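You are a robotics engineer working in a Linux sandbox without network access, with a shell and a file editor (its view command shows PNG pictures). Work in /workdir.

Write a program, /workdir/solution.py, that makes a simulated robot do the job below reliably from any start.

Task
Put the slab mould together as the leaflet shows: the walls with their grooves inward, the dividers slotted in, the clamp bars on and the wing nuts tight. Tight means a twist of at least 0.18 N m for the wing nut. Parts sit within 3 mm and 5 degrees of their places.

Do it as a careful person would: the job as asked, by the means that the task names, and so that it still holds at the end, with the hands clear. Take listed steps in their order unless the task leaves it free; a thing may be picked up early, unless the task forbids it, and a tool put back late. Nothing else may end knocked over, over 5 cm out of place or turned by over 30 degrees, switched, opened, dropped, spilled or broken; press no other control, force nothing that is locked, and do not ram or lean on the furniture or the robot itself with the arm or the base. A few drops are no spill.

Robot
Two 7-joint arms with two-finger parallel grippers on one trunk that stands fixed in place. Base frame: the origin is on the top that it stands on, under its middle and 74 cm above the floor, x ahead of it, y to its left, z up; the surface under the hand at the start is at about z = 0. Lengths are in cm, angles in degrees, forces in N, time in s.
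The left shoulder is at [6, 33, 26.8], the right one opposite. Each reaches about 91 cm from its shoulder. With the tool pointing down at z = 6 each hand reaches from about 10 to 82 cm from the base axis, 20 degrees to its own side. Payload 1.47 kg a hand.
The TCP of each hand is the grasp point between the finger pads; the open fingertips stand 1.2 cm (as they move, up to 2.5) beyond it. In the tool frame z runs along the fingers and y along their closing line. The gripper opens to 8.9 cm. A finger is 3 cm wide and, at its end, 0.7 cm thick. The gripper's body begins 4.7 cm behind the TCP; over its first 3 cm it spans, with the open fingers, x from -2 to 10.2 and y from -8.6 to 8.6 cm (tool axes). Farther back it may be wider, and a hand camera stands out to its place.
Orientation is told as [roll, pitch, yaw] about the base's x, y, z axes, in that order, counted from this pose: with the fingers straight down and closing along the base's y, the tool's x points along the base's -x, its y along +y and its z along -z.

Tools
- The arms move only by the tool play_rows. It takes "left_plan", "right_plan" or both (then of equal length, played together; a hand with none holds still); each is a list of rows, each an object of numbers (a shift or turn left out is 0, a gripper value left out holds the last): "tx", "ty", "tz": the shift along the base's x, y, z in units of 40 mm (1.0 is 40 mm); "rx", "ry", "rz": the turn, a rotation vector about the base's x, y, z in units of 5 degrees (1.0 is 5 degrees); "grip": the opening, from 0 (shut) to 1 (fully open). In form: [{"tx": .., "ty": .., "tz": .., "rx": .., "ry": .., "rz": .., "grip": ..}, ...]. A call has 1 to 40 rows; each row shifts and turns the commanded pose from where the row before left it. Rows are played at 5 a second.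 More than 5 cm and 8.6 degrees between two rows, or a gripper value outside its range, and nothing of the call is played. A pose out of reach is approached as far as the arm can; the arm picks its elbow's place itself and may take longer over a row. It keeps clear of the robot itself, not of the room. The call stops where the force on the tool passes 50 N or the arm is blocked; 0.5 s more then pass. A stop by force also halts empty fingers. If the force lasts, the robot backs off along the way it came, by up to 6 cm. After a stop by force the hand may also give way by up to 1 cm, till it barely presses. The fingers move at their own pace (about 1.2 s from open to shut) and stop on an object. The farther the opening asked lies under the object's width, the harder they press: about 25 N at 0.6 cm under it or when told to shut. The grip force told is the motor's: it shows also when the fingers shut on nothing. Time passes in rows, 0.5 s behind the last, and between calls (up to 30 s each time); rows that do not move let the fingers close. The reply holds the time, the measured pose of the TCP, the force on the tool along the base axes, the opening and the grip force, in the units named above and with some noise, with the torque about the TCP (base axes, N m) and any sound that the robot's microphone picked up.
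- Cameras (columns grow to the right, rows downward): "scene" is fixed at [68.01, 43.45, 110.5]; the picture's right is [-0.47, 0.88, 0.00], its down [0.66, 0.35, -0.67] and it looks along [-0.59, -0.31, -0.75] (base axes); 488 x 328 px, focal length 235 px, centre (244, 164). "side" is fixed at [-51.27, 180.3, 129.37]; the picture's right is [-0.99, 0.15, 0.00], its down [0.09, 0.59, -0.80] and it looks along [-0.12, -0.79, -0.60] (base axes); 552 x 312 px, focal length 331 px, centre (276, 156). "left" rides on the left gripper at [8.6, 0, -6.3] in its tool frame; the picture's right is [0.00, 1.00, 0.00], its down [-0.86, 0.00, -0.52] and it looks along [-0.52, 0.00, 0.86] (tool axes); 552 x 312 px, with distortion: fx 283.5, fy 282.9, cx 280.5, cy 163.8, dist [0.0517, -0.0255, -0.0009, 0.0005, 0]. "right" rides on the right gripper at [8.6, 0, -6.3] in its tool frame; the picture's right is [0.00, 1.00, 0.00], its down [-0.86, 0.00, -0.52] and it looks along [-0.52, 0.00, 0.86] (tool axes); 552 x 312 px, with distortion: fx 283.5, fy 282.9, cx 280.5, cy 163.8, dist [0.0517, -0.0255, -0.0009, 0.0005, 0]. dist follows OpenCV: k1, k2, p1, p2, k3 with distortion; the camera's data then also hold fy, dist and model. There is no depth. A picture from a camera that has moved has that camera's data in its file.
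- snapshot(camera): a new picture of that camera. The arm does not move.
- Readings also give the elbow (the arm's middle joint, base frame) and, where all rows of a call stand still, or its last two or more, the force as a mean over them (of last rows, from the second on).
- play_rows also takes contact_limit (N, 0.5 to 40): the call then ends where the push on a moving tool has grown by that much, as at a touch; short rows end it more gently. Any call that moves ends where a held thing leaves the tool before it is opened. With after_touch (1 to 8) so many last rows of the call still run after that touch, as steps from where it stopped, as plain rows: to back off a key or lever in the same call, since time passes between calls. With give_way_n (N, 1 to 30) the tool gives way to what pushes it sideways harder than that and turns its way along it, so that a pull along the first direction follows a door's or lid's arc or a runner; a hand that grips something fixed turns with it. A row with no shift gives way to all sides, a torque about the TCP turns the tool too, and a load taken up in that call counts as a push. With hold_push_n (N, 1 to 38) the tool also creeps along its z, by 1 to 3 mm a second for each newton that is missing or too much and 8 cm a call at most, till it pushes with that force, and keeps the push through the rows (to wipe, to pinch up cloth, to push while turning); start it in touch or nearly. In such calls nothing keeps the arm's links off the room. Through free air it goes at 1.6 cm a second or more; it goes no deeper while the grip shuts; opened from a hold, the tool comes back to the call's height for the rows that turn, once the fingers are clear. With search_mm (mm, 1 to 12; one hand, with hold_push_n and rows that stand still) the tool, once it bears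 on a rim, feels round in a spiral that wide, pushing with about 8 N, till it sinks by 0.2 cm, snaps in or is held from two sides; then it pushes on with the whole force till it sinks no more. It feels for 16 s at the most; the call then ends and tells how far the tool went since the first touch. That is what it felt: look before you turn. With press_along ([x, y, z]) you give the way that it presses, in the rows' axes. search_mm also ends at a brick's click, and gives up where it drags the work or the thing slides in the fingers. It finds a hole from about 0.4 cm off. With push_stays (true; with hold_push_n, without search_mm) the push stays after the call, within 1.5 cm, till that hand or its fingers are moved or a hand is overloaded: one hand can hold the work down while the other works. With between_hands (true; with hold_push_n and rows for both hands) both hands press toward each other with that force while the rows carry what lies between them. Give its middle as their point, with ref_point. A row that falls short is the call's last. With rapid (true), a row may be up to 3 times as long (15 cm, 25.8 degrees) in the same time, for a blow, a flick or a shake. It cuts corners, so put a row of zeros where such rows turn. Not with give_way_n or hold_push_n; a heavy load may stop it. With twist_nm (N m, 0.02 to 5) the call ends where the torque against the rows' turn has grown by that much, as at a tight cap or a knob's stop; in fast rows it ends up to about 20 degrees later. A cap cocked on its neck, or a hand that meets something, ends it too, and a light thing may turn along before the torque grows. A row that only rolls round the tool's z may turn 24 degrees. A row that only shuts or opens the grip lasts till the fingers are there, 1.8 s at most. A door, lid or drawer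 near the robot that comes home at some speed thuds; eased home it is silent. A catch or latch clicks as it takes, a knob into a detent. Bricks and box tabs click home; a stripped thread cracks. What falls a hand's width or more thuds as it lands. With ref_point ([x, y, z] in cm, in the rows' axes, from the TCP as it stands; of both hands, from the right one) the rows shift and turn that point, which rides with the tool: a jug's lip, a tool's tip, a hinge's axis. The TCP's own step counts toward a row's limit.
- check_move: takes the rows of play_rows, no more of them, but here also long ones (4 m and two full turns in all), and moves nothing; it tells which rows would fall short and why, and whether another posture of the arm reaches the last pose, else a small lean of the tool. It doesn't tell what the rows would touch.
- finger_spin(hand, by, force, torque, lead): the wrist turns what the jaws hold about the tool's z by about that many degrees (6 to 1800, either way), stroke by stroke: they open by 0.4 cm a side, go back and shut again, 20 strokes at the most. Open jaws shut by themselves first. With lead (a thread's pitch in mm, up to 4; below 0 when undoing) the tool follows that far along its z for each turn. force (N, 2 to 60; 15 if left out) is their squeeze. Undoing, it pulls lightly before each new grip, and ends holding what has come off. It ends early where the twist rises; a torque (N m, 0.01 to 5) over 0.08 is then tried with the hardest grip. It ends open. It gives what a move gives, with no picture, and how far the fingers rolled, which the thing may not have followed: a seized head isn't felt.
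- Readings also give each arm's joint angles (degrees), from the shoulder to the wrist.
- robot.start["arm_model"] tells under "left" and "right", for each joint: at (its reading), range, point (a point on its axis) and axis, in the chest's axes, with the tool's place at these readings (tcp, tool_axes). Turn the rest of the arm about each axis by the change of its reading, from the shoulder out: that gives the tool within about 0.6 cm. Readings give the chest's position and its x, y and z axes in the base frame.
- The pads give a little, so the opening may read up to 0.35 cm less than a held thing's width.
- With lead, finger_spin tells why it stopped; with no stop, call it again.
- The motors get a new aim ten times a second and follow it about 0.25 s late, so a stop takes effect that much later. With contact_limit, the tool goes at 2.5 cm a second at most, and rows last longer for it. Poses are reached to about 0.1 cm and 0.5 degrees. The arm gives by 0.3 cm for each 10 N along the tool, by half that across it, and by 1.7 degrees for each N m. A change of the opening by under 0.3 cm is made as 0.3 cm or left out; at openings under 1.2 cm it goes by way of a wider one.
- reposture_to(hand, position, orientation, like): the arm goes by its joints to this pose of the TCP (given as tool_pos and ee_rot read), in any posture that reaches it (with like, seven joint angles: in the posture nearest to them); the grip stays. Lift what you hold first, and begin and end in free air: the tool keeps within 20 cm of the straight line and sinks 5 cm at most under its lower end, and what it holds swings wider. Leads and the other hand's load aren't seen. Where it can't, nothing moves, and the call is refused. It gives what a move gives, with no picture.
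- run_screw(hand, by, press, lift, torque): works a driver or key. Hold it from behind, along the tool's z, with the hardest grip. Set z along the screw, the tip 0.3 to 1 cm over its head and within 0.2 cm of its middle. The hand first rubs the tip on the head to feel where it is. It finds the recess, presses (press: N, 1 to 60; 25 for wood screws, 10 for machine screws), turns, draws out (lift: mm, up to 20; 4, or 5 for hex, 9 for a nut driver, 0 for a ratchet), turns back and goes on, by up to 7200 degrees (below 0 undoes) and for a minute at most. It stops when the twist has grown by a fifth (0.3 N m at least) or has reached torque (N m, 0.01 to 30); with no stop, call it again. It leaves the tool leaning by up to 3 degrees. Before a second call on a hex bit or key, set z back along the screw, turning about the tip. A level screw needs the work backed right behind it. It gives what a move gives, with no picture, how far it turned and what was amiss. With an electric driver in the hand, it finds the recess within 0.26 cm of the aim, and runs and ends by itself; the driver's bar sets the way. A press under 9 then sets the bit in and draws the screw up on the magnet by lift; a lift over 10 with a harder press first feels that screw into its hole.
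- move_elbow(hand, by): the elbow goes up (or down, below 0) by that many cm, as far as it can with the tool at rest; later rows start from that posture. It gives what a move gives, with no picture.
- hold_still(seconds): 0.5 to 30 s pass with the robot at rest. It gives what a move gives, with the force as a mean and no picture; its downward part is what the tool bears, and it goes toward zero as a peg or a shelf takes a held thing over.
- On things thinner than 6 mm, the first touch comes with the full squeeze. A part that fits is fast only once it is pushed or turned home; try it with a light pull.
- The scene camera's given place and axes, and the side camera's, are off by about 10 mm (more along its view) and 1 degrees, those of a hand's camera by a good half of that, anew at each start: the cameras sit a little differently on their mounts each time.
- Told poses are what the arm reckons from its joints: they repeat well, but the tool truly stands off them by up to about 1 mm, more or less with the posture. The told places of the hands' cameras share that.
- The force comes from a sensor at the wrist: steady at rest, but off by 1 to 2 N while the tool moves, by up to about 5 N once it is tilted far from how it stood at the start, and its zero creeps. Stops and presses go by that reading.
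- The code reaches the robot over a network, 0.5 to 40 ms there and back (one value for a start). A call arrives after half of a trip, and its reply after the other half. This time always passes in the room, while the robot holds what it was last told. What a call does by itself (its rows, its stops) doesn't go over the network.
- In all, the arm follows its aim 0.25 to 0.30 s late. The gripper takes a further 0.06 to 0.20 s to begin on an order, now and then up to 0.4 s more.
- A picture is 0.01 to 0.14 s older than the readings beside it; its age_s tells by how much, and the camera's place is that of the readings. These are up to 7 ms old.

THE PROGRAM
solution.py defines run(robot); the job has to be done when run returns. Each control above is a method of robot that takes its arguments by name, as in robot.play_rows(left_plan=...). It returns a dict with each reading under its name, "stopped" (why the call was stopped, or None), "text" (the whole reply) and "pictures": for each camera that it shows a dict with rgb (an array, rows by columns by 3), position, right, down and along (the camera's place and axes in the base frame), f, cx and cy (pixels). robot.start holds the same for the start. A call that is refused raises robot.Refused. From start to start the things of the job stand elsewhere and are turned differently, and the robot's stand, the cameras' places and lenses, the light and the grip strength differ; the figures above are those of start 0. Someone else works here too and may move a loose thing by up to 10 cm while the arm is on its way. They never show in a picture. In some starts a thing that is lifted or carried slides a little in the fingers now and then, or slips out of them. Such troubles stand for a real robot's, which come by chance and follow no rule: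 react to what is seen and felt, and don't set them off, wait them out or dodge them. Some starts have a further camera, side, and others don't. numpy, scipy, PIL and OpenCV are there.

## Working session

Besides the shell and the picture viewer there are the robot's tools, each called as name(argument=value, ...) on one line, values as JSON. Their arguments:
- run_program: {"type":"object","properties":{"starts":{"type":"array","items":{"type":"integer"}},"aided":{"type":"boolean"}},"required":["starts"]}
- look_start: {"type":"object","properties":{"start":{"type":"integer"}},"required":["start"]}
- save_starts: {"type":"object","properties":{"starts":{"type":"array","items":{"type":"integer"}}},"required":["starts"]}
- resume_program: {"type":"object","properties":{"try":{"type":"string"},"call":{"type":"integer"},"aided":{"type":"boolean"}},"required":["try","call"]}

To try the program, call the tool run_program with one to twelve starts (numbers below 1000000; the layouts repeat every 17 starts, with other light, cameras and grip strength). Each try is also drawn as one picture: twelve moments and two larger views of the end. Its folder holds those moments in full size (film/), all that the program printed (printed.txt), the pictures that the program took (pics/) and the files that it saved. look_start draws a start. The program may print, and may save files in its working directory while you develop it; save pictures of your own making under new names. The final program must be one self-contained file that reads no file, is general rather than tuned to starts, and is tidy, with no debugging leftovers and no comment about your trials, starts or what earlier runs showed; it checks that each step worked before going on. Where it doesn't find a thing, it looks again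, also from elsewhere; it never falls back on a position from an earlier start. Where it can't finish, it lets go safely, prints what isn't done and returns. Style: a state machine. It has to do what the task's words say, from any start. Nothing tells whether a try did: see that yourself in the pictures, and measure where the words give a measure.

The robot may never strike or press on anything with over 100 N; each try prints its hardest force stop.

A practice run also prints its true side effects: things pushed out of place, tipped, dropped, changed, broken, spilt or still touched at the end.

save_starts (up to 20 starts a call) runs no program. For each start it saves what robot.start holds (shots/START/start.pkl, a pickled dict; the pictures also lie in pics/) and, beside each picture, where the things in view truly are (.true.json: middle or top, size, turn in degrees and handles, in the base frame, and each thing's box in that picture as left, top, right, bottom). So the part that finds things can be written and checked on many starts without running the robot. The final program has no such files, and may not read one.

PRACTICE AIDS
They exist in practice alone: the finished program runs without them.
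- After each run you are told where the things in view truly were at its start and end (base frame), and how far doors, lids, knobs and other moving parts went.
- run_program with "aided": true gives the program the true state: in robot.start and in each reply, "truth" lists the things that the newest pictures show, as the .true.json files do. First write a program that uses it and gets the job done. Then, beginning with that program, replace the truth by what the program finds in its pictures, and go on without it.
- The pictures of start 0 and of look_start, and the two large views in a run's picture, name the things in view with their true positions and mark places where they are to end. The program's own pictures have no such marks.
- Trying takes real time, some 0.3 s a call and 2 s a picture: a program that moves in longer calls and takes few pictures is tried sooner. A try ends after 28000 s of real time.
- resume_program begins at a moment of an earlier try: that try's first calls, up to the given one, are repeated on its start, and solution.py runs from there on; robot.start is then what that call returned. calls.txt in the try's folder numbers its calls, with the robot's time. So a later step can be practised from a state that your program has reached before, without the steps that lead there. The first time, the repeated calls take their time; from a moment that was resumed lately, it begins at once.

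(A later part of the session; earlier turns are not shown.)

run_program(starts=[109,92,126,143,160,177,115,132,149,166,183,98], aided=true)

```text
start 109: the program ran to its end; ended at 307 s after 132 calls; force stops 0; side effects: none; picture: runs/045_start109/film.png
truly, at the start (base frame, cm): slab mould base middle [30.1, -33.4, 4.7], turned -90.0 degrees; long wall middle [35.9, -10.0, 3.3], turned -180.0 degrees; short wall middle [35.9, 0.0, 3.3], turned -180.0 degrees; one-slot divider middle [34.9, -54.7, 3.0], turned 179.0 degrees; clamp bar middle [31.8, -63.2, 1.4], turned 179.0 degrees; long wall middle [35.9, -15.0, 3.3], turned -180.0 degrees; short wall middle [35.9, -5.0, 3.3], turned -180.0 degrees; one-slot divider middle [34.9, -58.4, 3.0], turned 179.0 degrees; clamp bar middle [38.4, -70.0, 1.5], turned 12.0 degrees; two-slot divider middle [35.0, -51.0, 3.0], turned 179.0 degrees; wing nut middle [41.4, 3.7, 0.9], turned -180.0 degrees; pink cake slice middle [23.4, -78.6, 3.1], turned 90.0 degrees; parts holder middle [32.9, -7.5, 1.0], turned -90.0 degrees; green cake slice middle [23.4, -88.4, 3.1], turned -90.0 degrees; green cake slice middle [33.1, -78.6, 3.1], turned 90.0 degrees; leaflet middle [59.6, -30.5, 13.3], turned -91.0 degrees
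truly, at the end (base frame, cm): slab mould base middle [34.0, -33.5, 4.7], turned -89.0 degrees; long wall middle [35.9, -10.0, 3.3], turned -180.0 degrees; short wall middle [35.9, 0.0, 3.3], turned -180.0 degrees; one-slot divider middle [34.9, -54.7, 3.0], turned 179.0 degrees; clamp bar middle [31.8, -63.2, 1.4], turned 179.0 degrees; long wall middle [35.9, -15.0, 3.3], turned -180.0 degrees; short wall middle [35.9, -5.0, 3.3], turned -180.0 degrees; one-slot divider middle [34.9, -58.4, 3.0], turned 179.0 degrees; clamp bar middle [38.4, -70.0, 1.5], turned 12.0 degrees; two-slot divider middle [35.0, -51.0, 3.0], turned 179.0 degrees; wing nut middle [9.3, 1.8, 0.6], turned -44.0 degrees; wing nut middle [41.4, 3.7, 0.9], turned -180.0 degrees; leaflet middle [59.6, -30.5, 13.3], turned -91.0 degrees; parts holder middle [32.9, -7.5, 1.0], turned -90.0 degrees; parts holder middle [31.9, -59.9, 1.0], turned -91.0 degrees

start 92: the program ran to its end; ended at 332 s after 134 calls; force stops 1, the hardest at 50 N; side effects: none; picture: runs/045_start92/film.png
truly, at the start (base frame, cm): slab mould base middle [30.1, -33.4, 4.7], turned -90.0 degrees; long wall middle [35.9, -10.0, 3.3], turned -180.0 degrees; short wall middle [35.9, 0.0, 3.3], turned -180.0 degrees; one-slot divider middle [34.9, -54.7, 3.0], turned 179.0 degrees; clamp bar middle [31.8, -63.2, 1.4], turned 179.0 degrees; long wall middle [35.9, -15.0, 3.3], turned -180.0 degrees; short wall middle [35.9, -5.0, 3.3], turned -180.0 degrees; one-slot divider middle [34.9, -58.4, 3.0], turned 179.0 degrees; clamp bar middle [38.4, -70.0, 1.5], turned 12.0 degrees; two-slot divider middle [35.0, -51.0, 3.0], turned 179.0 degrees; wing nut middle [41.4, 3.7, 0.9], turned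 -180.0 degrees; pink cake slice middle [23.4, -78.6, 3.1], turned 90.0 degrees; green cake slice middle [23.4, -88.4, 3.1], turned -90.0 degrees; parts holder middle [32.9, -7.5, 1.0], turned -90.0 degrees; green cake slice middle [33.1, -78.6, 3.1], turned 90.0 degrees; cake parts tray middle [32.9, -83.5, 0.6], turned -90.0 degrees
truly, at the end (base frame, cm): slab mould base middle [33.9, -33.4, 4.7], turned -89.0 degrees; long wall middle [35.9, -10.0, 3.3], turned -180.0 degrees; short wall middle [35.9, 0.0, 3.3], turned -180.0 degrees; one-slot divider middle [34.9, -54.7, 3.0], turned 179.0 degrees; clamp bar middle [31.8, -63.2, 1.4], turned 179.0 degrees; long wall middle [35.9, -15.0, 3.3], turned -180.0 degrees; short wall middle [35.9, -5.0, 3.3], turned -180.0 degrees; one-slot divider middle [34.9, -58.4, 3.0], turned 179.0 degrees; clamp bar middle [38.4, -70.0, 1.5], turned 12.0 degrees; two-slot divider middle [35.0, -51.0, 3.0], turned 179.0 degrees; wing nut middle [9.3, 1.8, 0.6], turned -44.0 degrees; wing nut middle [41.4, 3.7, 0.9], turned -180.0 degrees; leaflet middle [59.6, -30.5, 13.3], turned -91.0 degrees; parts holder middle [32.9, -7.5, 1.0], turned -90.0 degrees; parts holder middle [31.9, -59.9, 1.0], turned -91.0 degrees

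start 126: the program ran to its end; ended at 293 s after 128 calls; force stops 0; side effects: none; picture: runs/045_start126/film.png
truly, at the start (base frame, cm): slab mould base middle [30.1, -33.4, 4.7], turned -90.0 degrees; long wall middle [35.9, -10.0, 3.3], turned 180.0 degrees; short wall middle [35.9, 0.0, 3.3], turned 180.0 degrees; one-slot divider middle [34.9, -54.7, 3.0], turned 179.0 degrees; clamp bar middle [31.8, -63.2, 1.4], turned 179.0 degrees; long wall middle [35.9, -15.0, 3.3], turned 180.0 degrees; short wall middle [35.9, -5.0, 3.3], turned 180.0 degrees; one-slot divider middle [34.9, -58.4, 3.0], turned 179.0 degrees; clamp bar middle [38.4, -70.0, 1.5], turned 12.0 degrees; two-slot divider middle [35.0, -51.0, 3.0], turned 179.0 degrees; wing nut middle [41.4, 3.7, 0.9], turned -180.0 degrees; parts holder middle [32.9, -7.5, 1.0], turned -90.0 degrees; pink cake slice middle [23.4, -78.6, 3.1], turned 90.0 degrees; green cake slice middle [23.4, -88.4, 3.1], turned -90.0 degrees; green cake slice middle [33.1, -78.6, 3.1], turned 90.0 degrees; leaflet middle [59.6, -30.5, 13.3], turned -91.0 degrees
truly, at the end (base frame, cm): slab mould base middle [33.7, -33.4, 4.7], turned -90.0 degrees; long wall middle [35.9, -10.0, 3.3], turned 180.0 degrees; short wall middle [35.9, 0.0, 3.3], turned 180.0 degrees; one-slot divider middle [34.9, -54.7, 3.0], turned 179.0 degrees; clamp bar middle [31.8, -63.2, 1.4], turned 179.0 degrees; long wall middle [35.9, -15.0, 3.3], turned 180.0 degrees; short wall middle [35.9, -5.0, 3.3], turned 180.0 degrees; one-slot divider middle [34.9, -58.4, 3.0], turned 179.0 degrees; clamp bar middle [38.4, -70.0, 1.5], turned 12.0 degrees; two-slot divider middle [35.0, -51.0, 3.0], turned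 179.0 degrees; wing nut middle [41.4, 3.7, 0.9], turned -180.0 degrees; leaflet middle [59.6, -30.5, 13.3], turned -91.0 degrees; parts holder middle [32.9, -7.5, 1.0], turned -90.0 degrees; parts holder middle [31.8, -60.0, 1.0], turned -91.0 degrees

start 143: the program ran to its end; ended at 492 s after 226 calls; force stops 0; side effects: none; picture: runs/045_start143/film.png
truly, at the start (base frame, cm): slab mould base middle [30.1, -33.4, 4.7], turned -90.0 degrees; long wall middle [35.9, -10.0, 3.3], turned -180.0 degrees; short wall middle [35.9, 0.0, 3.3], turned -180.0 degrees; one-slot divider middle [34.9, -54.7, 3.0], turned 179.0 degrees; clamp bar middle [31.8, -63.2, 1.4], turned 179.0 degrees; long wall middle [35.9, -15.0, 3.3], turned -180.0 degrees; short wall middle [35.9, -5.0, 3.3], turned -180.0 degrees; one-slot divider middle [34.9, -58.4, 3.0], turned 179.0 degrees; clamp bar middle [38.4, -70.0, 1.5], turned 12.0 degrees; two-slot divider middle [35.0, -51.0, 3.0], turned 179.0 degrees; wing nut middle [41.4, 3.7, 0.9], turned -180.0 degrees; pink cake slice middle [23.4, -78.6, 3.1], turned 90.0 degrees; parts holder middle [32.9, -7.5, 1.0], turned -90.0 degrees; green cake slice middle [23.4, -88.4, 3.1], turned -90.0 degrees; green cake slice middle [33.1, -78.6, 3.1], turned 90.0 degrees; leaflet middle [59.6, -30.5, 13.3], turned -91.0 degrees
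truly, at the end (base frame, cm): slab mould base middle [33.9, -33.3, 4.7], turned -90.0 degrees; long wall middle [35.9, -10.0, 3.3], turned -180.0 degrees; short wall middle [35.9, 0.0, 3.3], turned -180.0 degrees; one-slot divider middle [34.9, -54.7, 3.0], turned 179.0 degrees; clamp bar middle [31.8, -63.2, 1.4], turned 179.0 degrees; long wall middle [35.9, -15.0, 3.3], turned -180.0 degrees; short wall middle [35.9, -5.0, 3.3], turned -180.0 degrees; one-slot divider middle [34.9, -58.4, 3.0], turned 179.0 degrees; clamp bar middle [38.4, -70.0, 1.5], turned 12.0 degrees; two-slot divider middle [35.0, -51.0, 3.0], turned 179.0 degrees; wing nut middle [9.3, 1.8, 0.6], turned -44.0 degrees; wing nut middle [41.4, 3.7, 0.9], turned -180.0 degrees; leaflet middle [59.6, -30.5, 13.3], turned -91.0 degrees; parts holder middle [32.9, -7.5, 1.0], turned -90.0 degrees; parts holder middle [31.9, -59.9, 1.0], turned -91.0 degrees; soap blackberry middle [42.4, -76.0, 1.4], turned -90.0 degrees
Setback: the base's outline does not fit the pictures.

start 160: the program ran to its end; ended at 296 s after 132 calls; force stops 0; side effects: none; picture: runs/045_start160/film.png
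truly, at the start (base frame, cm): slab mould base middle [30.1, -33.4, 4.7], turned -90.0 degrees; long wall middle [35.9, -10.0, 3.3], turned -180.0 degrees; short wall middle [35.9, 0.0, 3.3], turned -180.0 degrees; one-slot divider middle [34.9, -54.7, 3.0], turned 179.0 degrees; clamp bar middle [31.8, -63.2, 1.4], turned 179.0 degrees; long wall middle [35.9, -15.0, 3.3], turned -180.0 degrees; short wall middle [35.9, -5.0, 3.3], turned -180.0 degrees; one-slot divider middle [34.9, -58.4, 3.0], turned 179.0 degrees; clamp bar middle [38.4, -70.0, 1.5], turned 12.0 degrees; two-slot divider middle [35.0, -51.0, 3.0], turned 179.0 degrees; wing nut middle [41.4, 3.7, 0.9], turned -180.0 degrees; pink cake slice middle [23.4, -78.6, 3.1], turned 90.0 degrees; green cake slice middle [23.4, -88.4, 3.1], turned -90.0 degrees; parts holder middle [32.9, -7.5, 1.0], turned -90.0 degrees; green cake slice middle [33.1, -78.6, 3.1], turned 90.0 degrees; cake parts tray middle [32.9, -83.5, 0.6], turned -90.0 degrees
truly, at the end (base frame, cm): slab mould base middle [33.7, -33.4, 4.7], turned -89.0 degrees; long wall middle [35.9, -10.0, 3.3], turned -180.0 degrees; short wall middle [35.9, 0.0, 3.3], turned -180.0 degrees; one-slot divider middle [34.9, -54.7, 3.0], turned 179.0 degrees; clamp bar middle [31.8, -63.2, 1.4], turned 179.0 degrees; long wall middle [35.9, -15.0, 3.3], turned -180.0 degrees; short wall middle [35.9, -5.0, 3.3], turned -180.0 degrees; one-slot divider middle [34.9, -58.4, 3.0], turned 179.0 degrees; clamp bar middle [38.4, -70.0, 1.5], turned 12.0 degrees; two-slot divider middle [35.0, -51.0, 3.0], turned 179.0 degrees; wing nut middle [9.3, 1.8, 0.6], turned -44.0 degrees; wing nut middle [41.4, 3.7, 0.9], turned -180.0 degrees;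 leaflet middle [59.6, -30.5, 13.3], turned -91.0 degrees; parts holder middle [32.9, -7.5, 1.0], turned -90.0 degrees; parts holder middle [31.9, -59.9, 1.0], turned -91.0 degrees

start 177: the program ran to its end; ended at 303 s after 126 calls; force stops 0; side effects: none; picture: runs/045_start177/film.png
truly, at the start (base frame, cm): slab mould base middle [30.1, -33.4, 4.7], turned -90.0 degrees; long wall middle [35.9, -10.0, 3.3], turned -180.0 degrees; short wall middle [35.9, 0.0, 3.3], turned -180.0 degrees; one-slot divider middle [34.9, -54.7, 3.0], turned 179.0 degrees; clamp bar middle [31.8, -63.2, 1.4], turned 179.0 degrees; long wall middle [35.9, -15.0, 3.3], turned -180.0 degrees; short wall middle [35.9, -5.0, 3.3], turned -180.0 degrees; one-slot divider middle [34.9, -58.4, 3.0], turned 179.0 degrees; clamp bar middle [38.4, -70.0, 1.5], turned 12.0 degrees; two-slot divider middle [35.0, -51.0, 3.0], turned 179.0 degrees; wing nut middle [41.4, 3.7, 0.9], turned -180.0 degrees; parts holder middle [32.9, -7.5, 1.0], turned -90.0 degrees; parts holder middle [31.9, -59.9, 1.0], turned -91.0 degrees; green cake slice middle [33.1, -78.6, 3.1], turned 90.0 degrees; soap blackberry middle [42.4, -76.0, 1.4], turned -90.0 degrees; leaflet middle [59.6, -30.5, 13.3], turned -91.0 degrees
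truly, at the end (base frame, cm): slab mould base middle [33.9, -33.3, 4.7], turned -90.0 degrees; long wall middle [35.9, -10.0, 3.3], turned -180.0 degrees; short wall middle [35.9, 0.0, 3.3], turned -180.0 degrees; one-slot divider middle [34.9, -54.7, 3.0], turned 179.0 degrees; clamp bar middle [31.8, -63.2, 1.4], turned 179.0 degrees; long wall middle [35.9, -15.0, 3.3], turned -180.0 degrees; short wall middle [35.9, -5.0, 3.3], turned -180.0 degrees; one-slot divider middle [34.9, -58.4, 3.0], turned 179.0 degrees; clamp bar middle [38.4, -70.0, 1.5], turned 12.0 degrees; two-slot divider middle [35.0, -51.0, 3.0], turned 179.0 degrees; wing nut middle [9.3, 1.8, 0.6], turned -44.0 degrees; wing nut middle [41.4, 3.7, 0.9], turned -180.0 degrees; leaflet middle [59.6, -30.5, 13.3], turned -91.0 degrees; parts holder middle [32.9, -7.5, 1.0], turned -90.0 degrees; parts holder middle [31.9, -59.9, 1.0], turned -91.0 degrees

start 115: the program ran to its end; ended at 302 s after 141 calls; force stops 0; side effects: none; picture: runs/045_start115/film.png
truly, at the start (base frame, cm): slab mould base middle [30.0, 27.9, 4.7], turned -91.0 degrees; long wall middle [35.9, 50.0, 3.3], turned -180.0 degrees; short wall middle [35.9, 60.0, 3.3], turned -180.0 degrees; one-slot divider middle [35.9, 6.1, 3.0], turned -180.0 degrees; clamp bar middle [32.9, -2.4, 1.4], turned -180.0 degrees; long wall middle [35.9, 45.0, 3.3], turned -180.0 degrees; short wall middle [35.9, 55.0, 3.3], turned -180.0 degrees; one-slot divider middle [35.9, 2.4, 3.0], turned -180.0 degrees; clamp bar middle [26.5, -10.7, 1.6], turned -167.0 degrees; two-slot divider middle [35.9, 9.8, 3.0], turned -180.0 degrees; wing nut middle [19.2, 66.6, 0.6], turned 4.0 degrees; wing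 nut middle [20.7, 44.2, 1.4], turned 32.0 degrees; wing nut middle [22.9, 60.9, 1.4], turned -6.0 degrees; wing nut middle [2.6, 45.0, 0.6], turned -163.0 degrees; parts holder middle [32.9, 0.8, 1.0], turned -90.0 degrees; soap blackberry middle [42.4, -16.0, 1.4], turned -90.0 degrees
truly, at the end (base frame, cm): slab mould base middle [33.5, 27.9, 4.7], turned -91.0 degrees; long wall middle [35.9, 50.0, 3.3], turned -180.0 degrees; short wall middle [35.9, 60.0, 3.3], turned -180.0 degrees; one-slot divider middle [35.9, 6.1, 3.0], turned -180.0 degrees; clamp bar middle [32.9, -2.4, 1.4], turned -180.0 degrees; long wall middle [35.9, 45.0, 3.3], turned -180.0 degrees; short wall middle [35.9, 55.0, 3.3], turned -180.0 degrees; one-slot divider middle [35.9, 2.4, 3.0], turned -180.0 degrees; clamp bar middle [26.5, -10.7, 1.6], turned -167.0 degrees; wing nut middle [20.7, 44.2, 1.4], turned 32.0 degrees; leaflet middle [58.6, 30.3, 13.3], turned -91.0 degrees; parts holder middle [32.9, 52.5, 1.0], turned -90.0 degrees; parts holder middle [32.9, 0.8, 1.0], turned -90.0 degrees; cake stand middle [29.4, -47.0, 2.6], turned -90.0 degrees
Setback: the base has not slid far enough.

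start 132: the program ran to its end; ended at 285 s after 131 calls; force stops 0; side effects: none; picture: runs/045_start132/film.png
truly, at the start (base frame, cm): slab mould base middle [30.0, 27.8, 4.7], turned -91.0 degrees; long wall middle [35.9, 50.0, 3.3], turned 180.0 degrees; short wall middle [35.9, 60.0, 3.3], turned 180.0 degrees; one-slot divider middle [35.9, 6.1, 3.0], turned -180.0 degrees; clamp bar middle [32.9, -2.4, 1.4], turned -180.0 degrees; long wall middle [35.9, 45.0, 3.3], turned 180.0 degrees; short wall middle [35.9, 55.0, 3.3], turned 180.0 degrees; one-slot divider middle [35.9, 2.4, 3.0], turned -180.0 degrees; clamp bar middle [26.5, -10.7, 1.6], turned -167.0 degrees; two-slot divider middle [35.9, 9.8, 3.0], turned -180.0 degrees; wing nut middle [19.3, 66.6, 0.6], turned 4.0 degrees; wing nut middle [20.7, 44.2, 1.4], turned 32.0 degrees; wing nut middle [22.9, 60.9, 1.4], turned -6.0 degrees; wing nut middle [2.7, 45.0, 0.6], turned -163.0 degrees; parts holder middle [32.9, 0.8, 1.0], turned -90.0 degrees; soap blackberry middle [42.4, -16.0, 1.4], turned -90.0 degrees
truly, at the end (base frame, cm): slab mould base middle [33.7, 27.9, 4.7], turned -91.0 degrees; long wall middle [35.9, 50.0, 3.3], turned 180.0 degrees; short wall middle [35.9, 60.0, 3.3], turned 180.0 degrees; one-slot divider middle [35.9, 6.1, 3.0], turned -180.0 degrees; clamp bar middle [32.9, -2.4, 1.4], turned -180.0 degrees; long wall middle [35.9, 45.0, 3.3], turned 180.0 degrees; short wall middle [35.9, 55.0, 3.3], turned 180.0 degrees; one-slot divider middle [35.9, 2.4, 3.0], turned -180.0 degrees; clamp bar middle [26.5, -10.7, 1.6], turned -167.0 degrees; two-slot divider middle [35.9, 9.8, 3.0], turned -180.0 degrees; leaflet middle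 [58.6, 30.3, 13.3], turned -91.0 degrees; parts holder middle [32.9, 52.5, 1.0], turned -90.0 degrees; parts holder middle [32.9, 0.8, 1.0], turned -90.0 degrees; cake stand middle [29.4, -47.0, 2.6], turned -90.0 degrees; soap blackberry middle [42.4, -16.0, 1.4], turned -90.0 degrees

start 149: the program ran to its end; ended at 301 s after 142 calls; force stops 1, the hardest at 50 N; side effects: none; picture: runs/045_start149/film.png
truly, at the start (base frame, cm): slab mould base middle [30.0, 27.8, 4.7], turned -91.0 degrees; long wall middle [35.9, 50.0, 3.3], turned 180.0 degrees; short wall middle [35.9, 60.0, 3.3], turned 180.0 degrees; one-slot divider middle [35.9, 6.1, 3.0], turned -180.0 degrees; clamp bar middle [32.9, -2.4, 1.4], turned -180.0 degrees; long wall middle [35.9, 45.0, 3.3], turned 180.0 degrees; short wall middle [35.9, 55.0, 3.3], turned 180.0 degrees; one-slot divider middle [35.9, 2.4, 3.0], turned -180.0 degrees; clamp bar middle [26.5, -10.7, 1.6], turned -167.0 degrees; two-slot divider middle [35.9, 9.8, 3.0], turned -180.0 degrees; wing nut middle [19.3, 66.6, 0.6], turned 4.0 degrees; wing nut middle [20.7, 44.2, 1.4], turned 32.0 degrees; wing nut middle [22.9, 60.9, 1.4], turned -6.0 degrees; wing nut middle [2.7, 45.0, 0.6], turned -163.0 degrees; parts holder middle [32.9, 0.8, 1.0], turned -90.0 degrees; soap blackberry middle [42.4, -16.0, 1.4], turned -90.0 degrees
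truly, at the end (base frame, cm): slab mould base middle [33.5, 27.8, 4.7], turned -91.0 degrees; long wall middle [35.9, 50.0, 3.3], turned 180.0 degrees; short wall middle [35.9, 60.0, 3.3], turned 180.0 degrees; one-slot divider middle [35.9, 6.1, 3.0], turned -180.0 degrees; clamp bar middle [32.9, -2.4, 1.4], turned -180.0 degrees; long wall middle [35.9, 45.0, 3.3], turned 180.0 degrees; short wall middle [35.9, 55.0, 3.3], turned 180.0 degrees; one-slot divider middle [35.9, 2.4, 3.0], turned -180.0 degrees; clamp bar middle [26.5, -10.7, 1.6], turned -167.0 degrees; two-slot divider middle [35.9, 9.8, 3.0], turned -180.0 degrees; leaflet middle [58.6, 30.3, 13.3], turned -91.0 degrees; parts holder middle [32.9, 52.5, 1.0], turned -90.0 degrees; parts holder middle [32.9, 0.8, 1.0], turned -90.0 degrees; cake stand middle [29.4, -47.0, 2.6], turned -90.0 degrees; soap blackberry middle [42.4, -16.0, 1.4], turned -90.0 degrees
Setback: the base has not slid far enough.

start 166: the program ran to its end; ended at 303 s after 143 calls; force stops 1, the hardest at 50 N; side effects: none; picture: runs/045_start166/film.png
truly, at the start (base frame, cm): slab mould base middle [30.0, 27.8, 4.7], turned -91.0 degrees; long wall middle [35.9, 50.0, 3.3], turned 180.0 degrees; short wall middle [35.9, 60.0, 3.3], turned 180.0 degrees; one-slot divider middle [35.9, 6.1, 3.0], turned -180.0 degrees; clamp bar middle [32.9, -2.4, 1.4], turned -180.0 degrees; long wall middle [35.9, 45.0, 3.3], turned 180.0 degrees; short wall middle [35.9, 55.0, 3.3], turned 180.0 degrees; one-slot divider middle [35.9, 2.4, 3.0], turned -180.0 degrees; clamp bar middle [26.5, -10.7, 1.6], turned -167.0 degrees; two-slot divider middle [35.9, 9.8, 3.0], turned -180.0 degrees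; wing nut middle [19.3, 66.6, 0.6], turned 4.0 degrees; wing nut middle [20.7, 44.2, 1.4], turned 32.0 degrees; wing nut middle [22.9, 60.9, 1.4], turned -6.0 degrees; wing nut middle [2.7, 45.0, 0.6], turned -163.0 degrees; parts holder middle [32.9, 0.8, 1.0], turned -90.0 degrees; soap blackberry middle [42.4, -16.0, 1.4], turned -90.0 degrees
truly, at the end (base frame, cm): slab mould base middle [33.6, 27.9, 4.7], turned -91.0 degrees; long wall middle [35.9, 50.0, 3.3], turned 180.0 degrees; short wall middle [35.9, 60.0, 3.3], turned 180.0 degrees; one-slot divider middle [35.9, 6.1, 3.0], turned -180.0 degrees; clamp bar middle [32.9, -2.4, 1.4], turned -180.0 degrees; long wall middle [35.9, 45.0, 3.3], turned 180.0 degrees; short wall middle [35.9, 55.0, 3.3], turned 180.0 degrees; one-slot divider middle [35.9, 2.4, 3.0], turned -180.0 degrees; clamp bar middle [26.5, -10.7, 1.6], turned -167.0 degrees; two-slot divider middle [35.9, 9.8, 3.0], turned -180.0 degrees; leaflet middle [58.6, 30.3, 13.3], turned -91.0 degrees; parts holder middle [32.9, 52.5, 1.0], turned -90.0 degrees; parts holder middle [32.9, 0.8, 1.0], turned -90.0 degrees; cake stand middle [29.4, -47.0, 2.6], turned -90.0 degrees
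Setback: the base has not slid far enough.

start 183: the program ran to its end; ended at 285 s after 128 calls; force stops 0; side effects: none; picture: runs/045_start183/film.png
truly, at the start (base frame, cm): slab mould base middle [30.0, 27.8, 4.7], turned -91.0 degrees; long wall middle [35.9, 50.0, 3.3], turned 180.0 degrees; short wall middle [35.9, 60.0, 3.3], turned 180.0 degrees; one-slot divider middle [35.9, 6.1, 3.0], turned -180.0 degrees; clamp bar middle [32.9, -2.4, 1.4], turned -180.0 degrees; long wall middle [35.9, 45.0, 3.3], turned 180.0 degrees; short wall middle [35.9, 55.0, 3.3], turned 180.0 degrees; one-slot divider middle [35.9, 2.4, 3.0], turned -180.0 degrees; clamp bar middle [26.5, -10.7, 1.6], turned -167.0 degrees; two-slot divider middle [35.9, 9.8, 3.0], turned -180.0 degrees; wing nut middle [19.3, 66.6, 0.6], turned 4.0 degrees; wing nut middle [20.7, 44.2, 1.4], turned 32.0 degrees; wing nut middle [22.9, 60.9, 1.4], turned -6.0 degrees; wing nut middle [2.7, 45.0, 0.6], turned -163.0 degrees; parts holder middle [32.9, 0.8, 1.0], turned -90.0 degrees; leaflet middle [58.6, 30.3, 13.3], turned -91.0 degrees
truly, at the end (base frame, cm): slab mould base middle [33.6, 27.9, 4.7], turned -91.0 degrees; long wall middle [35.9, 50.0, 3.3], turned 180.0 degrees; short wall middle [35.9, 60.0, 3.3], turned 180.0 degrees; one-slot divider middle [35.9, 6.1, 3.0], turned -180.0 degrees; clamp bar middle [32.9, -2.4, 1.4], turned -180.0 degrees; long wall middle [35.9, 45.0, 3.3], turned 180.0 degrees; short wall middle [35.9, 55.0, 3.3], turned 180.0 degrees; one-slot divider middle [35.9, 2.4, 3.0], turned -180.0 degrees; clamp bar middle [26.5, -10.7, 1.6], turned -167.0 degrees; two-slot divider middle [35.9, 9.8, 3.0],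 turned -180.0 degrees; leaflet middle [58.6, 30.3, 13.3], turned -91.0 degrees; parts holder middle [32.9, 52.5, 1.0], turned -90.0 degrees; parts holder middle [32.9, 0.8, 1.0], turned -90.0 degrees; cake stand middle [29.4, -47.0, 2.6], turned -90.0 degrees

start 98: the program ran to its end; ended at 282 s after 125 calls; force stops 1, the hardest at 50 N; side effects: none; picture: runs/045_start98/film.png
truly, at the start (base frame, cm): slab mould base middle [30.0, 27.8, 4.7], turned -91.0 degrees; long wall middle [35.9, 50.0, 3.3], turned 180.0 degrees; short wall middle [35.9, 60.0, 3.3], turned 180.0 degrees; one-slot divider middle [35.9, 6.1, 3.0], turned -180.0 degrees; clamp bar middle [32.9, -2.4, 1.4], turned -180.0 degrees; long wall middle [35.9, 45.0, 3.3], turned 180.0 degrees; short wall middle [35.9, 55.0, 3.3], turned 180.0 degrees; one-slot divider middle [35.9, 2.4, 3.0], turned -180.0 degrees; clamp bar middle [26.5, -10.7, 1.6], turned -167.0 degrees; two-slot divider middle [35.9, 9.8, 3.0], turned -180.0 degrees; wing nut middle [19.3, 66.6, 0.6], turned 4.0 degrees; wing nut middle [20.7, 44.2, 1.4], turned 32.0 degrees; wing nut middle [22.9, 60.9, 1.4], turned -6.0 degrees; wing nut middle [2.7, 45.0, 0.6], turned -163.0 degrees; parts holder middle [32.9, 0.8, 1.0], turned -90.0 degrees; soap blackberry middle [42.4, -16.0, 1.4], turned -90.0 degrees
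truly, at the end (base frame, cm): slab mould base middle [33.6, 27.9, 4.7], turned -91.0 degrees; long wall middle [35.9, 50.0, 3.3], turned 180.0 degrees; short wall middle [35.9, 60.0, 3.3], turned 180.0 degrees; clamp bar middle [32.9, -2.4, 1.4], turned -180.0 degrees; long wall middle [35.9, 45.0, 3.3], turned 180.0 degrees; short wall middle [35.9, 55.0, 3.3], turned 180.0 degrees; one-slot divider middle [35.9, 2.4, 3.0], turned -180.0 degrees; clamp bar middle [26.5, -10.7, 1.6], turned -167.0 degrees; wing nut middle [20.7, 44.2, 1.4], turned 32.0 degrees; leaflet middle [58.6, 30.3, 13.3], turned -91.0 degrees; parts holder middle [32.9, 52.5, 1.0], turned -90.0 degrees; parts holder middle [32.9, 0.8, 1.0], turned -90.0 degrees; cake stand middle [29.4, -47.0, 2.6], turned -90.0 degrees
```

```bash
cd /workdir; grep -E "FORCESTOP|rail|slid|left " runs/045_start*/out.txt | cut -c1-260 | head -80
```

```text
runs/045_start109/out.txt:   reposture left [  26.8   10.3   14.5   79.7   -2.5   90.4 -138.8]
runs/045_start109/out.txt:   reposture left [-14.1 -29.8 -14.5 121.3   4.2  80.6 -17.5]
runs/045_start109/out.txt:   reposture left [-58.1 -31.2 -10.7 120.5  -2.9  88.5   0.6]
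runs/045_start109/out.txt:   reposture left [-59.2 -23.1  20.3 119.5   7.7  82.5  21.5]
runs/045_start109/out.txt:  slide [ 4.     0.039 -0.   ]
runs/045_start109/out.txt:== slide_base call 121 real 372 clock 255.4 shot 32
runs/045_start109/out.txt:  rail [ 40.08 -33.16   4.63] (array([-0.088, -0.005,  0.226]), array([-0.299, -0.102,  0.011])) (array([0.1, 0.4, 0. ]), array([-0.06,  0.02,  0.01]))
runs/045_start109/out.txt:  slid [ 3.83  0.01 -0.09] 0.79 (array([-6.5,  1.4,  0.7]), array([-0.1 ,  0.14, -0.08]))
runs/045_start109/out.txt:  left [ 0.14   0.114 -0.036]
runs/045_start109/out.txt:== slide_base call 132 real 403 clock 306.7 shot 34
runs/045_start115/out.txt:   reposture left [-85.3 -14.1  -2.9 106.6  -0.8  87.6  91.9]
runs/045_start115/out.txt:   reposture left [ -52.8  -16.8  -29.6  106.6   -8.3   88.  -142.3]
runs/045_start115/out.txt:   reposture left [-104.   -29.8   13.6  124.6    6.9   84.5  -26.3]
runs/045_start115/out.txt:   reposture left [-76.5 -51.5  26.4 133.5  20.1  94.5  40.5]
runs/045_start115/out.txt:   reposture left [ 17.9 -30.9 -18.3 151.8   5.   73.1 -50.3]
runs/045_start115/out.txt:   reposture left [ -7.2 -30.5  22.3 149.9   7.4  75.4  -0.4]
runs/045_start115/out.txt:   reposture left [ 10.8 -33.8  23.4 154.1  -6.4  71.   66.9]
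runs/045_start115/out.txt:   reposture left [  3.4 -37.7 -26.5 149.9 -29.   73.   95.2]
runs/045_start115/out.txt:  slide [ 4.    -0.063 -0.   ]
runs/045_start115/out.txt:== slide_base call 110 real 330 clock 214.2 shot 32
runs/045_start115/out.txt:   reposture left [-17.  -26.1 -16.2 122.4  -7.4  82.9 -33.5]
runs/045_start115/out.txt:  rail [39.9  27.59  4.6 ] (array([-0.052, -0.023,  0.049]), array([ 0.1  , -0.002, -0.038])) (array([0.2, 0.2, 0.3]), array([-0.01,  0.02,  0.02]))
runs/045_start115/out.txt:  slid [ 0.69  0.08 -0.08] 0.8 (array([3.9, 0.6, 0.6]), array([ 0.12, -0.1 ,  0.02]))
runs/045_start115/out.txt:  left [ 3.296 -0.021 -0.028]
runs/045_start115/out.txt:   TROUBLE the base has not slid far enough
runs/045_start115/out.txt:== slide_base call 130 real 375 clock 286.1 shot 34
runs/045_start115/out.txt:  rail [40.58 27.62  4.65] (array([-0.044,  0.068, -0.002]), array([ 0.197, -0.203,  0.01 ])) (array([0. , 0.2, 0.2]), array([-0.02, -0.01,  0.02]))
runs/045_start115/out.txt:  slid [ 2.87  0.03 -0.16] 0.8 (array([-7.8,  0.8,  3.6]), array([0.15, 0.13, 0.1 ]))
runs/045_start115/out.txt:  left [ 0.407 -0.007 -0.02 ]
runs/045_start115/out.txt:== slide_base call 141 real 390 clock 302.1 shot 36
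runs/045_start126/out.txt:   reposture left [  44.2    7.     6.1   83.5   -0.7   89.5 -129.6]
runs/045_start126/out.txt:   reposture left [40.  32.1 27.3 85.1  1.9 50.4 24.6]
runs/045_start126/out.txt:   reposture left [ 50.4 -26.7 -39.8 119.5 -11.7  74.5  89.7]
runs/045_start126/out.txt:   reposture left [-14.6 -34.3 -20.4 128.1  -8.1  81.3  48.2]
runs/045_start126/out.txt:   reposture left [-16.6 -14.6  29.1 111.7   6.9  81.3  52.3]
runs/045_start126/out.txt:   reposture left [ -2.7 -23.4 -21.5 119.7  -8.5  82.3 -19.2]
runs/045_start126/out.txt:  slide [ 4.     0.028 -0.   ]
runs/045_start126/out.txt:== slide_base call 117 real 337 clock 241.5 shot 32
runs/045_start126/out.txt:  rail [ 40.01 -33.29   4.61] (array([-0.063, -0.046, -0.003]), array([-0.1  , -0.001, -0.207])) (array([ 0.3,  0.1, -0.3]), array([-0.01,  0.05,  0.01]))
runs/045_start126/out.txt:  slid [ 3.63 -0.02 -0.11] 0.8 (array([-7.1,  0.4,  2.3]), array([0.05, 0.16, 0.01]))
runs/045_start126/out.txt:  left [ 0.372 -0.082 -0.031]
runs/045_start126/out.txt:== slide_base call 128 real 370 clock 292.8 shot 34
runs/045_start132/out.txt:   reposture left [-86.3 -14.2  -2.1 106.8  -0.5  87.4  91.7]
runs/045_start132/out.txt:   reposture left [ -51.   -17.2  -31.   106.7   -8.7   88.  -141.9]
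runs/045_start132/out.txt:   reposture left [-104.1  -30.1   13.6  124.9    6.9   84.3  -26.5]
runs/045_start132/out.txt:   reposture left [-77.  -52.4  25.5 134.3  19.9  94.9  39.6]
runs/045_start132/out.txt:   reposture left [ 16.5 -32.6 -18.8 153.1   4.2  73.2 -49.8]
runs/045_start132/out.txt:   reposture left [ -8.9 -31.9  22.7 150.9   7.9  75.9  -1. ]
runs/045_start132/out.txt:   reposture left [  9.6 -35.4  23.9 155.1  -5.7  71.6  66.6]
runs/045_start132/out.txt:   reposture left [  2.9 -37.7 -27.  150.  -29.4  72.9  95.1]
runs/045_start132/out.txt:   reposture left [ 13.8 -16.8  28.9 132.9   9.1  62.1  -3. ]
runs/045_start132/out.txt:   reposture left [  9.5 -28.6 -30.5 121.1 -14.   84.3 -13.2]
runs/045_start132/out.txt:  slide [ 3.999 -0.065  0.   ]
runs/045_start132/out.txt:== slide_base call 113 real 296 clock 215.4 shot 32
runs/045_start132/out.txt:   reposture left [-36.8 -33.8  33.2 123.3  17.8  86.   79.5]
runs/045_start132/out.txt:  rail [39.9  27.74  4.63] (array([-0.059,  0.019,  0.049]), array([-0.003, -0.2  ,  0.052])) (array([0. , 0.2, 0.1]), array([-0.02,  0.  ,  0.  ]))
runs/045_start132/out.txt:  slid [ 3.65  0.01 -0.12] 0.82 (array([-7.2,  0.7,  3.6]), array([0.03, 0.11, 0.  ]))
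runs/045_start132/out.txt:  left [ 0.274 -0.143 -0.005]
runs/045_start132/out.txt:== slide_base call 131 real 343 clock 285.4 shot 34
runs/045_start143/out.txt:   reposture left [  30.7   10.7   10.4   79.    -1.9   90.6 -139. ]
runs/045_start143/out.txt:   way left winding (2.0, False) 10
runs/045_start143/out.txt:   way left winding (2.0, False) 9
runs/045_start143/out.txt:   reposture left [ 46.6  36.7  32.2  48.   -4.2  84.9 -35.9]
runs/045_start143/out.txt:   reposture left [ 77.   22.  -36.5  76.7  24.   79.  111.6]
runs/045_start143/out.txt:   reposture left [ 10.2 -39.2 -34.1 126.5 -18.2  83.4  62.6]
runs/045_start143/out.txt:   reposture left [-49.  -34.  -21.7 126.7 -11.4  85.2  17.6]
runs/045_start143/out.txt:   reposture left [-77.4 -29.5  -5.4 119.2  -2.7  90.3   2.8]
runs/045_start143/out.txt:   reposture left [ 10.9 -44.7  -9.2 120.8  -7.  103.5 -59.4]
runs/045_start143/out.txt:   reposture left [-48.6 -39.4 -14.6 117.4  -9.2 100.8  -9.4]
runs/045_start143/out.txt:   reposture left [-71.4 -33.2  22.7 126.   12.   85.1  33.1]
runs/045_start143/out.txt:   reposture left [-28.4 -16.7  27.8 113.6   7.6  81.4  85.2]
runs/045_start143/out.txt:   reposture left [ 45.   50.3  42.8  54.1 -28.   79.3  61.6]
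runs/045_start143/out.txt:   reposture left [ 41.  -22.  -33.7 118.1  -6.   74.3  84.6]
runs/045_start143/out.txt:   reposture left [-15.2 -33.9 -20.2 127.8  -7.7  81.2  47.8]
runs/045_start143/out.txt:   reposture left [-16.4 -14.7  28.6 111.9   7.3  81.   51.5]
runs/045_start143/out.txt:   reposture left [ -0.3 -22.2 -20.2 119.   -7.5  82.1 -22.5]
runs/045_start143/out.txt:   reposture left [-52.9 -31.5 -18.2 125.8  -9.3  84.4   6.2]
runs/045_start143/out.txt:  slide [4.    0.029 0.   ]
runs/045_start143/out.txt:== slide_base call 212 real 434 clock 439.0 shot 56
runs/045_start143/out.txt:  rail [ 40.14 -33.36   4.64] (array([-0.071, -0.013,  0.015]), array([0.2  , 0.101, 0.408])) (array([ 0. ,  0.8, -0.1]), array([-0.12,  0.  ,  0.  ]))
```

```bash
cd /workdir; ls src; wc -l src/*; grep -n "def " src/h_job.py
```

```text
a_head.py
b_boxes.py
c_arm.py
d_parts.py
e_camera.py
f_find.py
f_nuts.py
f_strays.py
fa_mould.py
g_room.py
ga_grips.py
h_job.py
   124 src/a_head.py
    85 src/b_boxes.py
   310 src/c_arm.py
   183 src/d_parts.py
   207 src/e_camera.py
   193 src/f_find.py
   126 src/f_nuts.py
   134 src/f_strays.py
   112 src/fa_mould.py
   237 src/g_room.py
   361 src/ga_grips.py
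   802 src/h_job.py
  2874 total
25:    def __init__(self, robot):
36:    def mould(self):
40:    def hold(self):
43:    def nearest_first(self, point):
48:    def look_around(self):
72:    def note_surroundings(self, base):
81:    def calibrate(self):
106:    def look_over(self, spots, distance, count, screens=Boxes()):
117:    def survey(self):
141:    def make_room(self):
147:    def slide_base(self):
185:    def find_mould(self):
198:    def find(self, views, kind, point, radius):
210:    def nuts_near(self, views, point, radius):
223:    def search_near(self):
233:    def search_wide(self):
245:    def choose(self):
265:    def best_plan(self, places, things):
278:    def adopt(self, place, thing):
292:    def hover(self):
312:    def reach_down(self):
329:    def push_part(self):
344:    def pick_up(self):
362:    def size_up(self):
380:    def carry(self):
385:    def hand_over(self):
411:    def reach_for(giver, taker, grip):
425:    def plan_to_lay_down(self):
435:    def lay_down(self):
449:    def target(self):
453:    def foot(self):
457:    def aim(self, height, aside=(0, 0, 0)):
462:    def rest(self):
470:    def set_level(self):
500:    def line_up(self):
513:    def measure(self, doubt):
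523:    def seat(self):
554:    def press_home(self):
569:    def let_go(self):
584:    def check_part(self):
595:    def check_mould(self):
610:    def right_wall(self):
629:    def press(self, thing, spots, force):
646:    def reach_nut(self, place, nut):
662:    def swept(self, yaw):
667:    def stroke_pose(self):
673:    def regrip(self):
686:    def turn_nut(self, angle, step, **limit):
698:    def nut_gap(self):
703:    def run_down(self):
716:    def tighten(self):
741:    def setback(self, state, trouble):
765:    def regroup(self):
771:    def give_up(self):
783:    def finish(self):
795:def run(robot):
```

```bash
cd /workdir; for s in 92 149 166 98; do echo "--- $s"; grep -E "FORCESTOP|  rail|  slid|  left \[|TROUBLE|== slide" runs/045_start$s/out.txt | cut -c1-260; done; sed -n 135,184p src/h_job.py
```

```text
--- 92
  slide [ 4.     0.029 -0.   ]
== slide_base call 120 real 335 clock 278.0 shot 32
  rail [ 40.07 -33.44   4.6 ] (array([-0.077, -0.015,  0.046]), array([0.1  , 0.001, 0.069])) (array([0.3, 0.5, 0. ]), array([-0.09,  0.05,  0.01]))
  slid [ 3.75  0.   -0.06] 0.8 (array([-7.7, -0.5,  2.4]), array([-0.17,  0.16,  0.01]))
   FORCESTOP 132 play_rows {} stops so far: 1, the hardest at 50 N | stopped in row 1 (right hand): the force on the tool passed its limit at 50 N (the readings are from after the stop); the commanded pose is now the measured one [8.82, 64.83, 34.05] [43.71, -
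  left [ 0.32   0.08  -0.024]
== slide_base call 134 real 369 clock 331.8 shot 34
--- 149
  slide [ 3.999 -0.063 -0.   ]
== slide_base call 111 real 348 clock 212.4 shot 32
  rail [39.76 27.69  4.64] (array([0.018, 0.029, 0.075]), array([ 0.2  , -0.004,  0.19 ])) (array([-0.2,  0. , -0.2]), array([ 0.01, -0.04,  0.  ]))
   FORCESTOP 126 play_rows {'contact_limit': 25} stops so far: 1, the hardest at 50 N | stopped in row 11 (left hand): the force on the tool passed its limit at 50 N (the readings are from after the stop); the commanded pose is now the measured one [41.7, 27.7
  slid [ 1.91  0.05 -0.17] 0.8 (array([ 1.2, -2.2, -0.2]), array([-0.14, -0.1 , -0.03]))
  left [ 2.16  -0.071  0.002]
   TROUBLE the base has not slid far enough
   FORCESTOP 130 play_rows {'contact_limit': 10} stops so far: 1, the hardest at 50 N [41.71, 27.74, 18.09] [8.77, -64.81, 33.99]
== slide_base call 131 real 395 clock 285.3 shot 34
   FORCESTOP 135 play_rows {} stops so far: 1, the hardest at 50 N [41.59, 27.73, 6.19] [8.77, -64.78, 34.0]
  rail [41.67 27.69  4.62] (array([-0.042,  0.044,  0.099]), array([0.102, 0.098, 0.094])) (array([-0.5,  0.1,  0.2]), array([ 0. , -0.1,  0. ]))
  slid [ 1.69 -0.08 -0.14] 0.8 (array([-8.4, -0.5,  3.2]), array([0.1 , 0.06, 0.  ]))
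  left [ 0.494 -0.035 -0.044]
== slide_base call 142 real 409 clock 300.6 shot 36
--- 166
  slide [ 3.999 -0.064 -0.   ]
== slide_base call 112 real 327 clock 215.8 shot 32
  rail [39.91 27.69  4.67] (array([-0.033,  0.009, -0.166]), array([ 0.203,  0.197, -0.178])) (array([ 0.3,  0.6, -0.2]), array([-0.09,  0.05, -0.01]))
   FORCESTOP 127 play_rows {'contact_limit': 25} stops so far: 1, the hardest at 50 N | stopped in row 9 (left hand): the force on the tool passed its limit at 50 N (the readings are from after the stop); the commanded pose is now the measured one [41.51, 27.7
  slid [ 1.63  0.07 -0.13] 0.79 (array([ 3.4, -0.5, -0.3]), array([0.06, 0.06, 0.02]))
  left [2.23  0.044 0.001]
   TROUBLE the base has not slid far enough
   FORCESTOP 131 play_rows {'contact_limit': 10} stops so far: 1, the hardest at 50 N [41.39, 27.74, 17.91] [8.76, -64.86, 33.92]
== slide_base call 132 real 370 clock 287.9 shot 34
   FORCESTOP 136 play_rows {} stops so far: 1, the hardest at 50 N [41.55, 27.87, 6.01] [8.75, -64.85, 33.9]
  rail [41.58 27.82  4.67] (array([-0.048, -0.037, -0.183]), array([0.201, 0.098, 0.057])) (array([0.9, 0.3, 0.2]), array([-0.05,  0.14, -0.01]))
  slid [ 1.95  0.08 -0.15] 0.79 (array([-6.1, -0.5,  0.8]), array([0.22, 0.2 , 0.08]))
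  left [ 0.29  -0.053  0.016]
== slide_base call 143 real 382 clock 302.7 shot 36
--- 98
  slide [ 4.    -0.061 -0.   ]
== slide_base call 107 real 309 clock 212.7 shot 32
   FORCESTOP 119 play_rows {'contact_limit': 3.0} stops so far: 1, the hardest at 50 N | stopped in row 19 (left hand): the force on the tool passed its limit at 50 N (the readings are from after the stop); the commanded pose is now the measured one [39.9, 27.
  rail [39.85 27.7   4.6 ] (array([-0.008, -0.011, -0.059]), array([0.003, 0.2  , 0.246])) (array([-0.7,  0.1, -0.3]), array([-0.01, -0.09, -0.01]))
  slid [ 3.61 -0.03 -0.1 ] 0.8 (array([-9.3, -0.1,  3.3]), array([-0.1 ,  0.08, -0.01]))
  left [ 0.472 -0.08  -0.023]
== slide_base call 125 real 353 clock 282.1 shot 34
        room.loose += find_nuts(self.views, spots, room.things)
        log('  eyes', [a.eye.error for a in self.arms], [round(g.quality, 2) for g in groups], 'base', base.pose.p, base.pose.yaw)
        log(*['  found %s %s %.1f\n' % (t.kind.name, t.middle, t.pose.yaw) for t in room.loose])
        self.setbacks = 0
        return self.make_room

    def make_room(self):
        """Where a place lies too near a shoulder for either hand, chooses a berth for the base a little way on."""
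        self.berth = self.mould.base.pose.p + self.planner.best_slide()
        log('  slide', self.berth - self.mould.base.pose.p)
        return self.slide_base

    def slide_base(self):
        """Draws the empty base to its berth by a rail, which the fingers take right down at the plate."""
        base, self.resume_at = self.mould.base, self.slide_base
        shift = (self.berth - base.pose.p) * [1, 1, 0]
        holds = [hold for hold in self.planner.picks(base, RAIL_GRIPS)
                 if self.room.effort(hold.arm, (base.pose @ hold.grip.pose).moved(shift), 1, base) < math.inf]
        if np.linalg.norm(shift) < 1 or not holds or self.setbacks > 6:
            self.setbacks = 0
            return self.choose
        arm, grip = holds[0].arm, holds[0].grip
        self.room.park(self.room.other(arm))
        arm.set_opening(grip.opening)
        self.room.go(arm, (base.pose @ grip.pose).raised(8))
        arm.straighten()
        self.mould.measure([self.room.view(arm)], self.room.things)
        goal = base.pose @ grip.pose
        arm.line(goal.raised(1.5))
        arm.feel(goal.p - 0.8 * Z - arm.pose.p, step=0.1)
        arm.play([row(0.12 * Z), row()])
        log('  rail', arm.pose.p, arm.pose.gap(goal), arm.wrench())
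        if arm.pose.p[2] > goal.p[2] + 0.3 or not grip.fits(arm.shut()):
            self.planner.failed_picks.append(goal)
            arm.release(grip.opening)
            raise Trouble("the fingers missed the base's rail")
        start = arm.pose.p
        arm.feel(shift, limit=25, step=0.3)
        log('  slid', arm.pose.p - start, arm.opening, arm.wrench())
        held = grip.fits(arm.opening)
        self.mould.move_to(base.pose.moved((arm.pose.p - start) * [1, 1, 0]))
        arm.release(grip.opening)
        if not held:
            raise MouldMoved("the fingers slid off the base's rail")
        self.mould.measure([self.room.view(arm)], self.room.things)
        log('  left', self.berth - base.pose.p)
        if np.linalg.norm((self.berth - base.pose.p)[:2]) >= 1:
            raise Trouble("the base has not slid far enough")
        return self.slide_base
```

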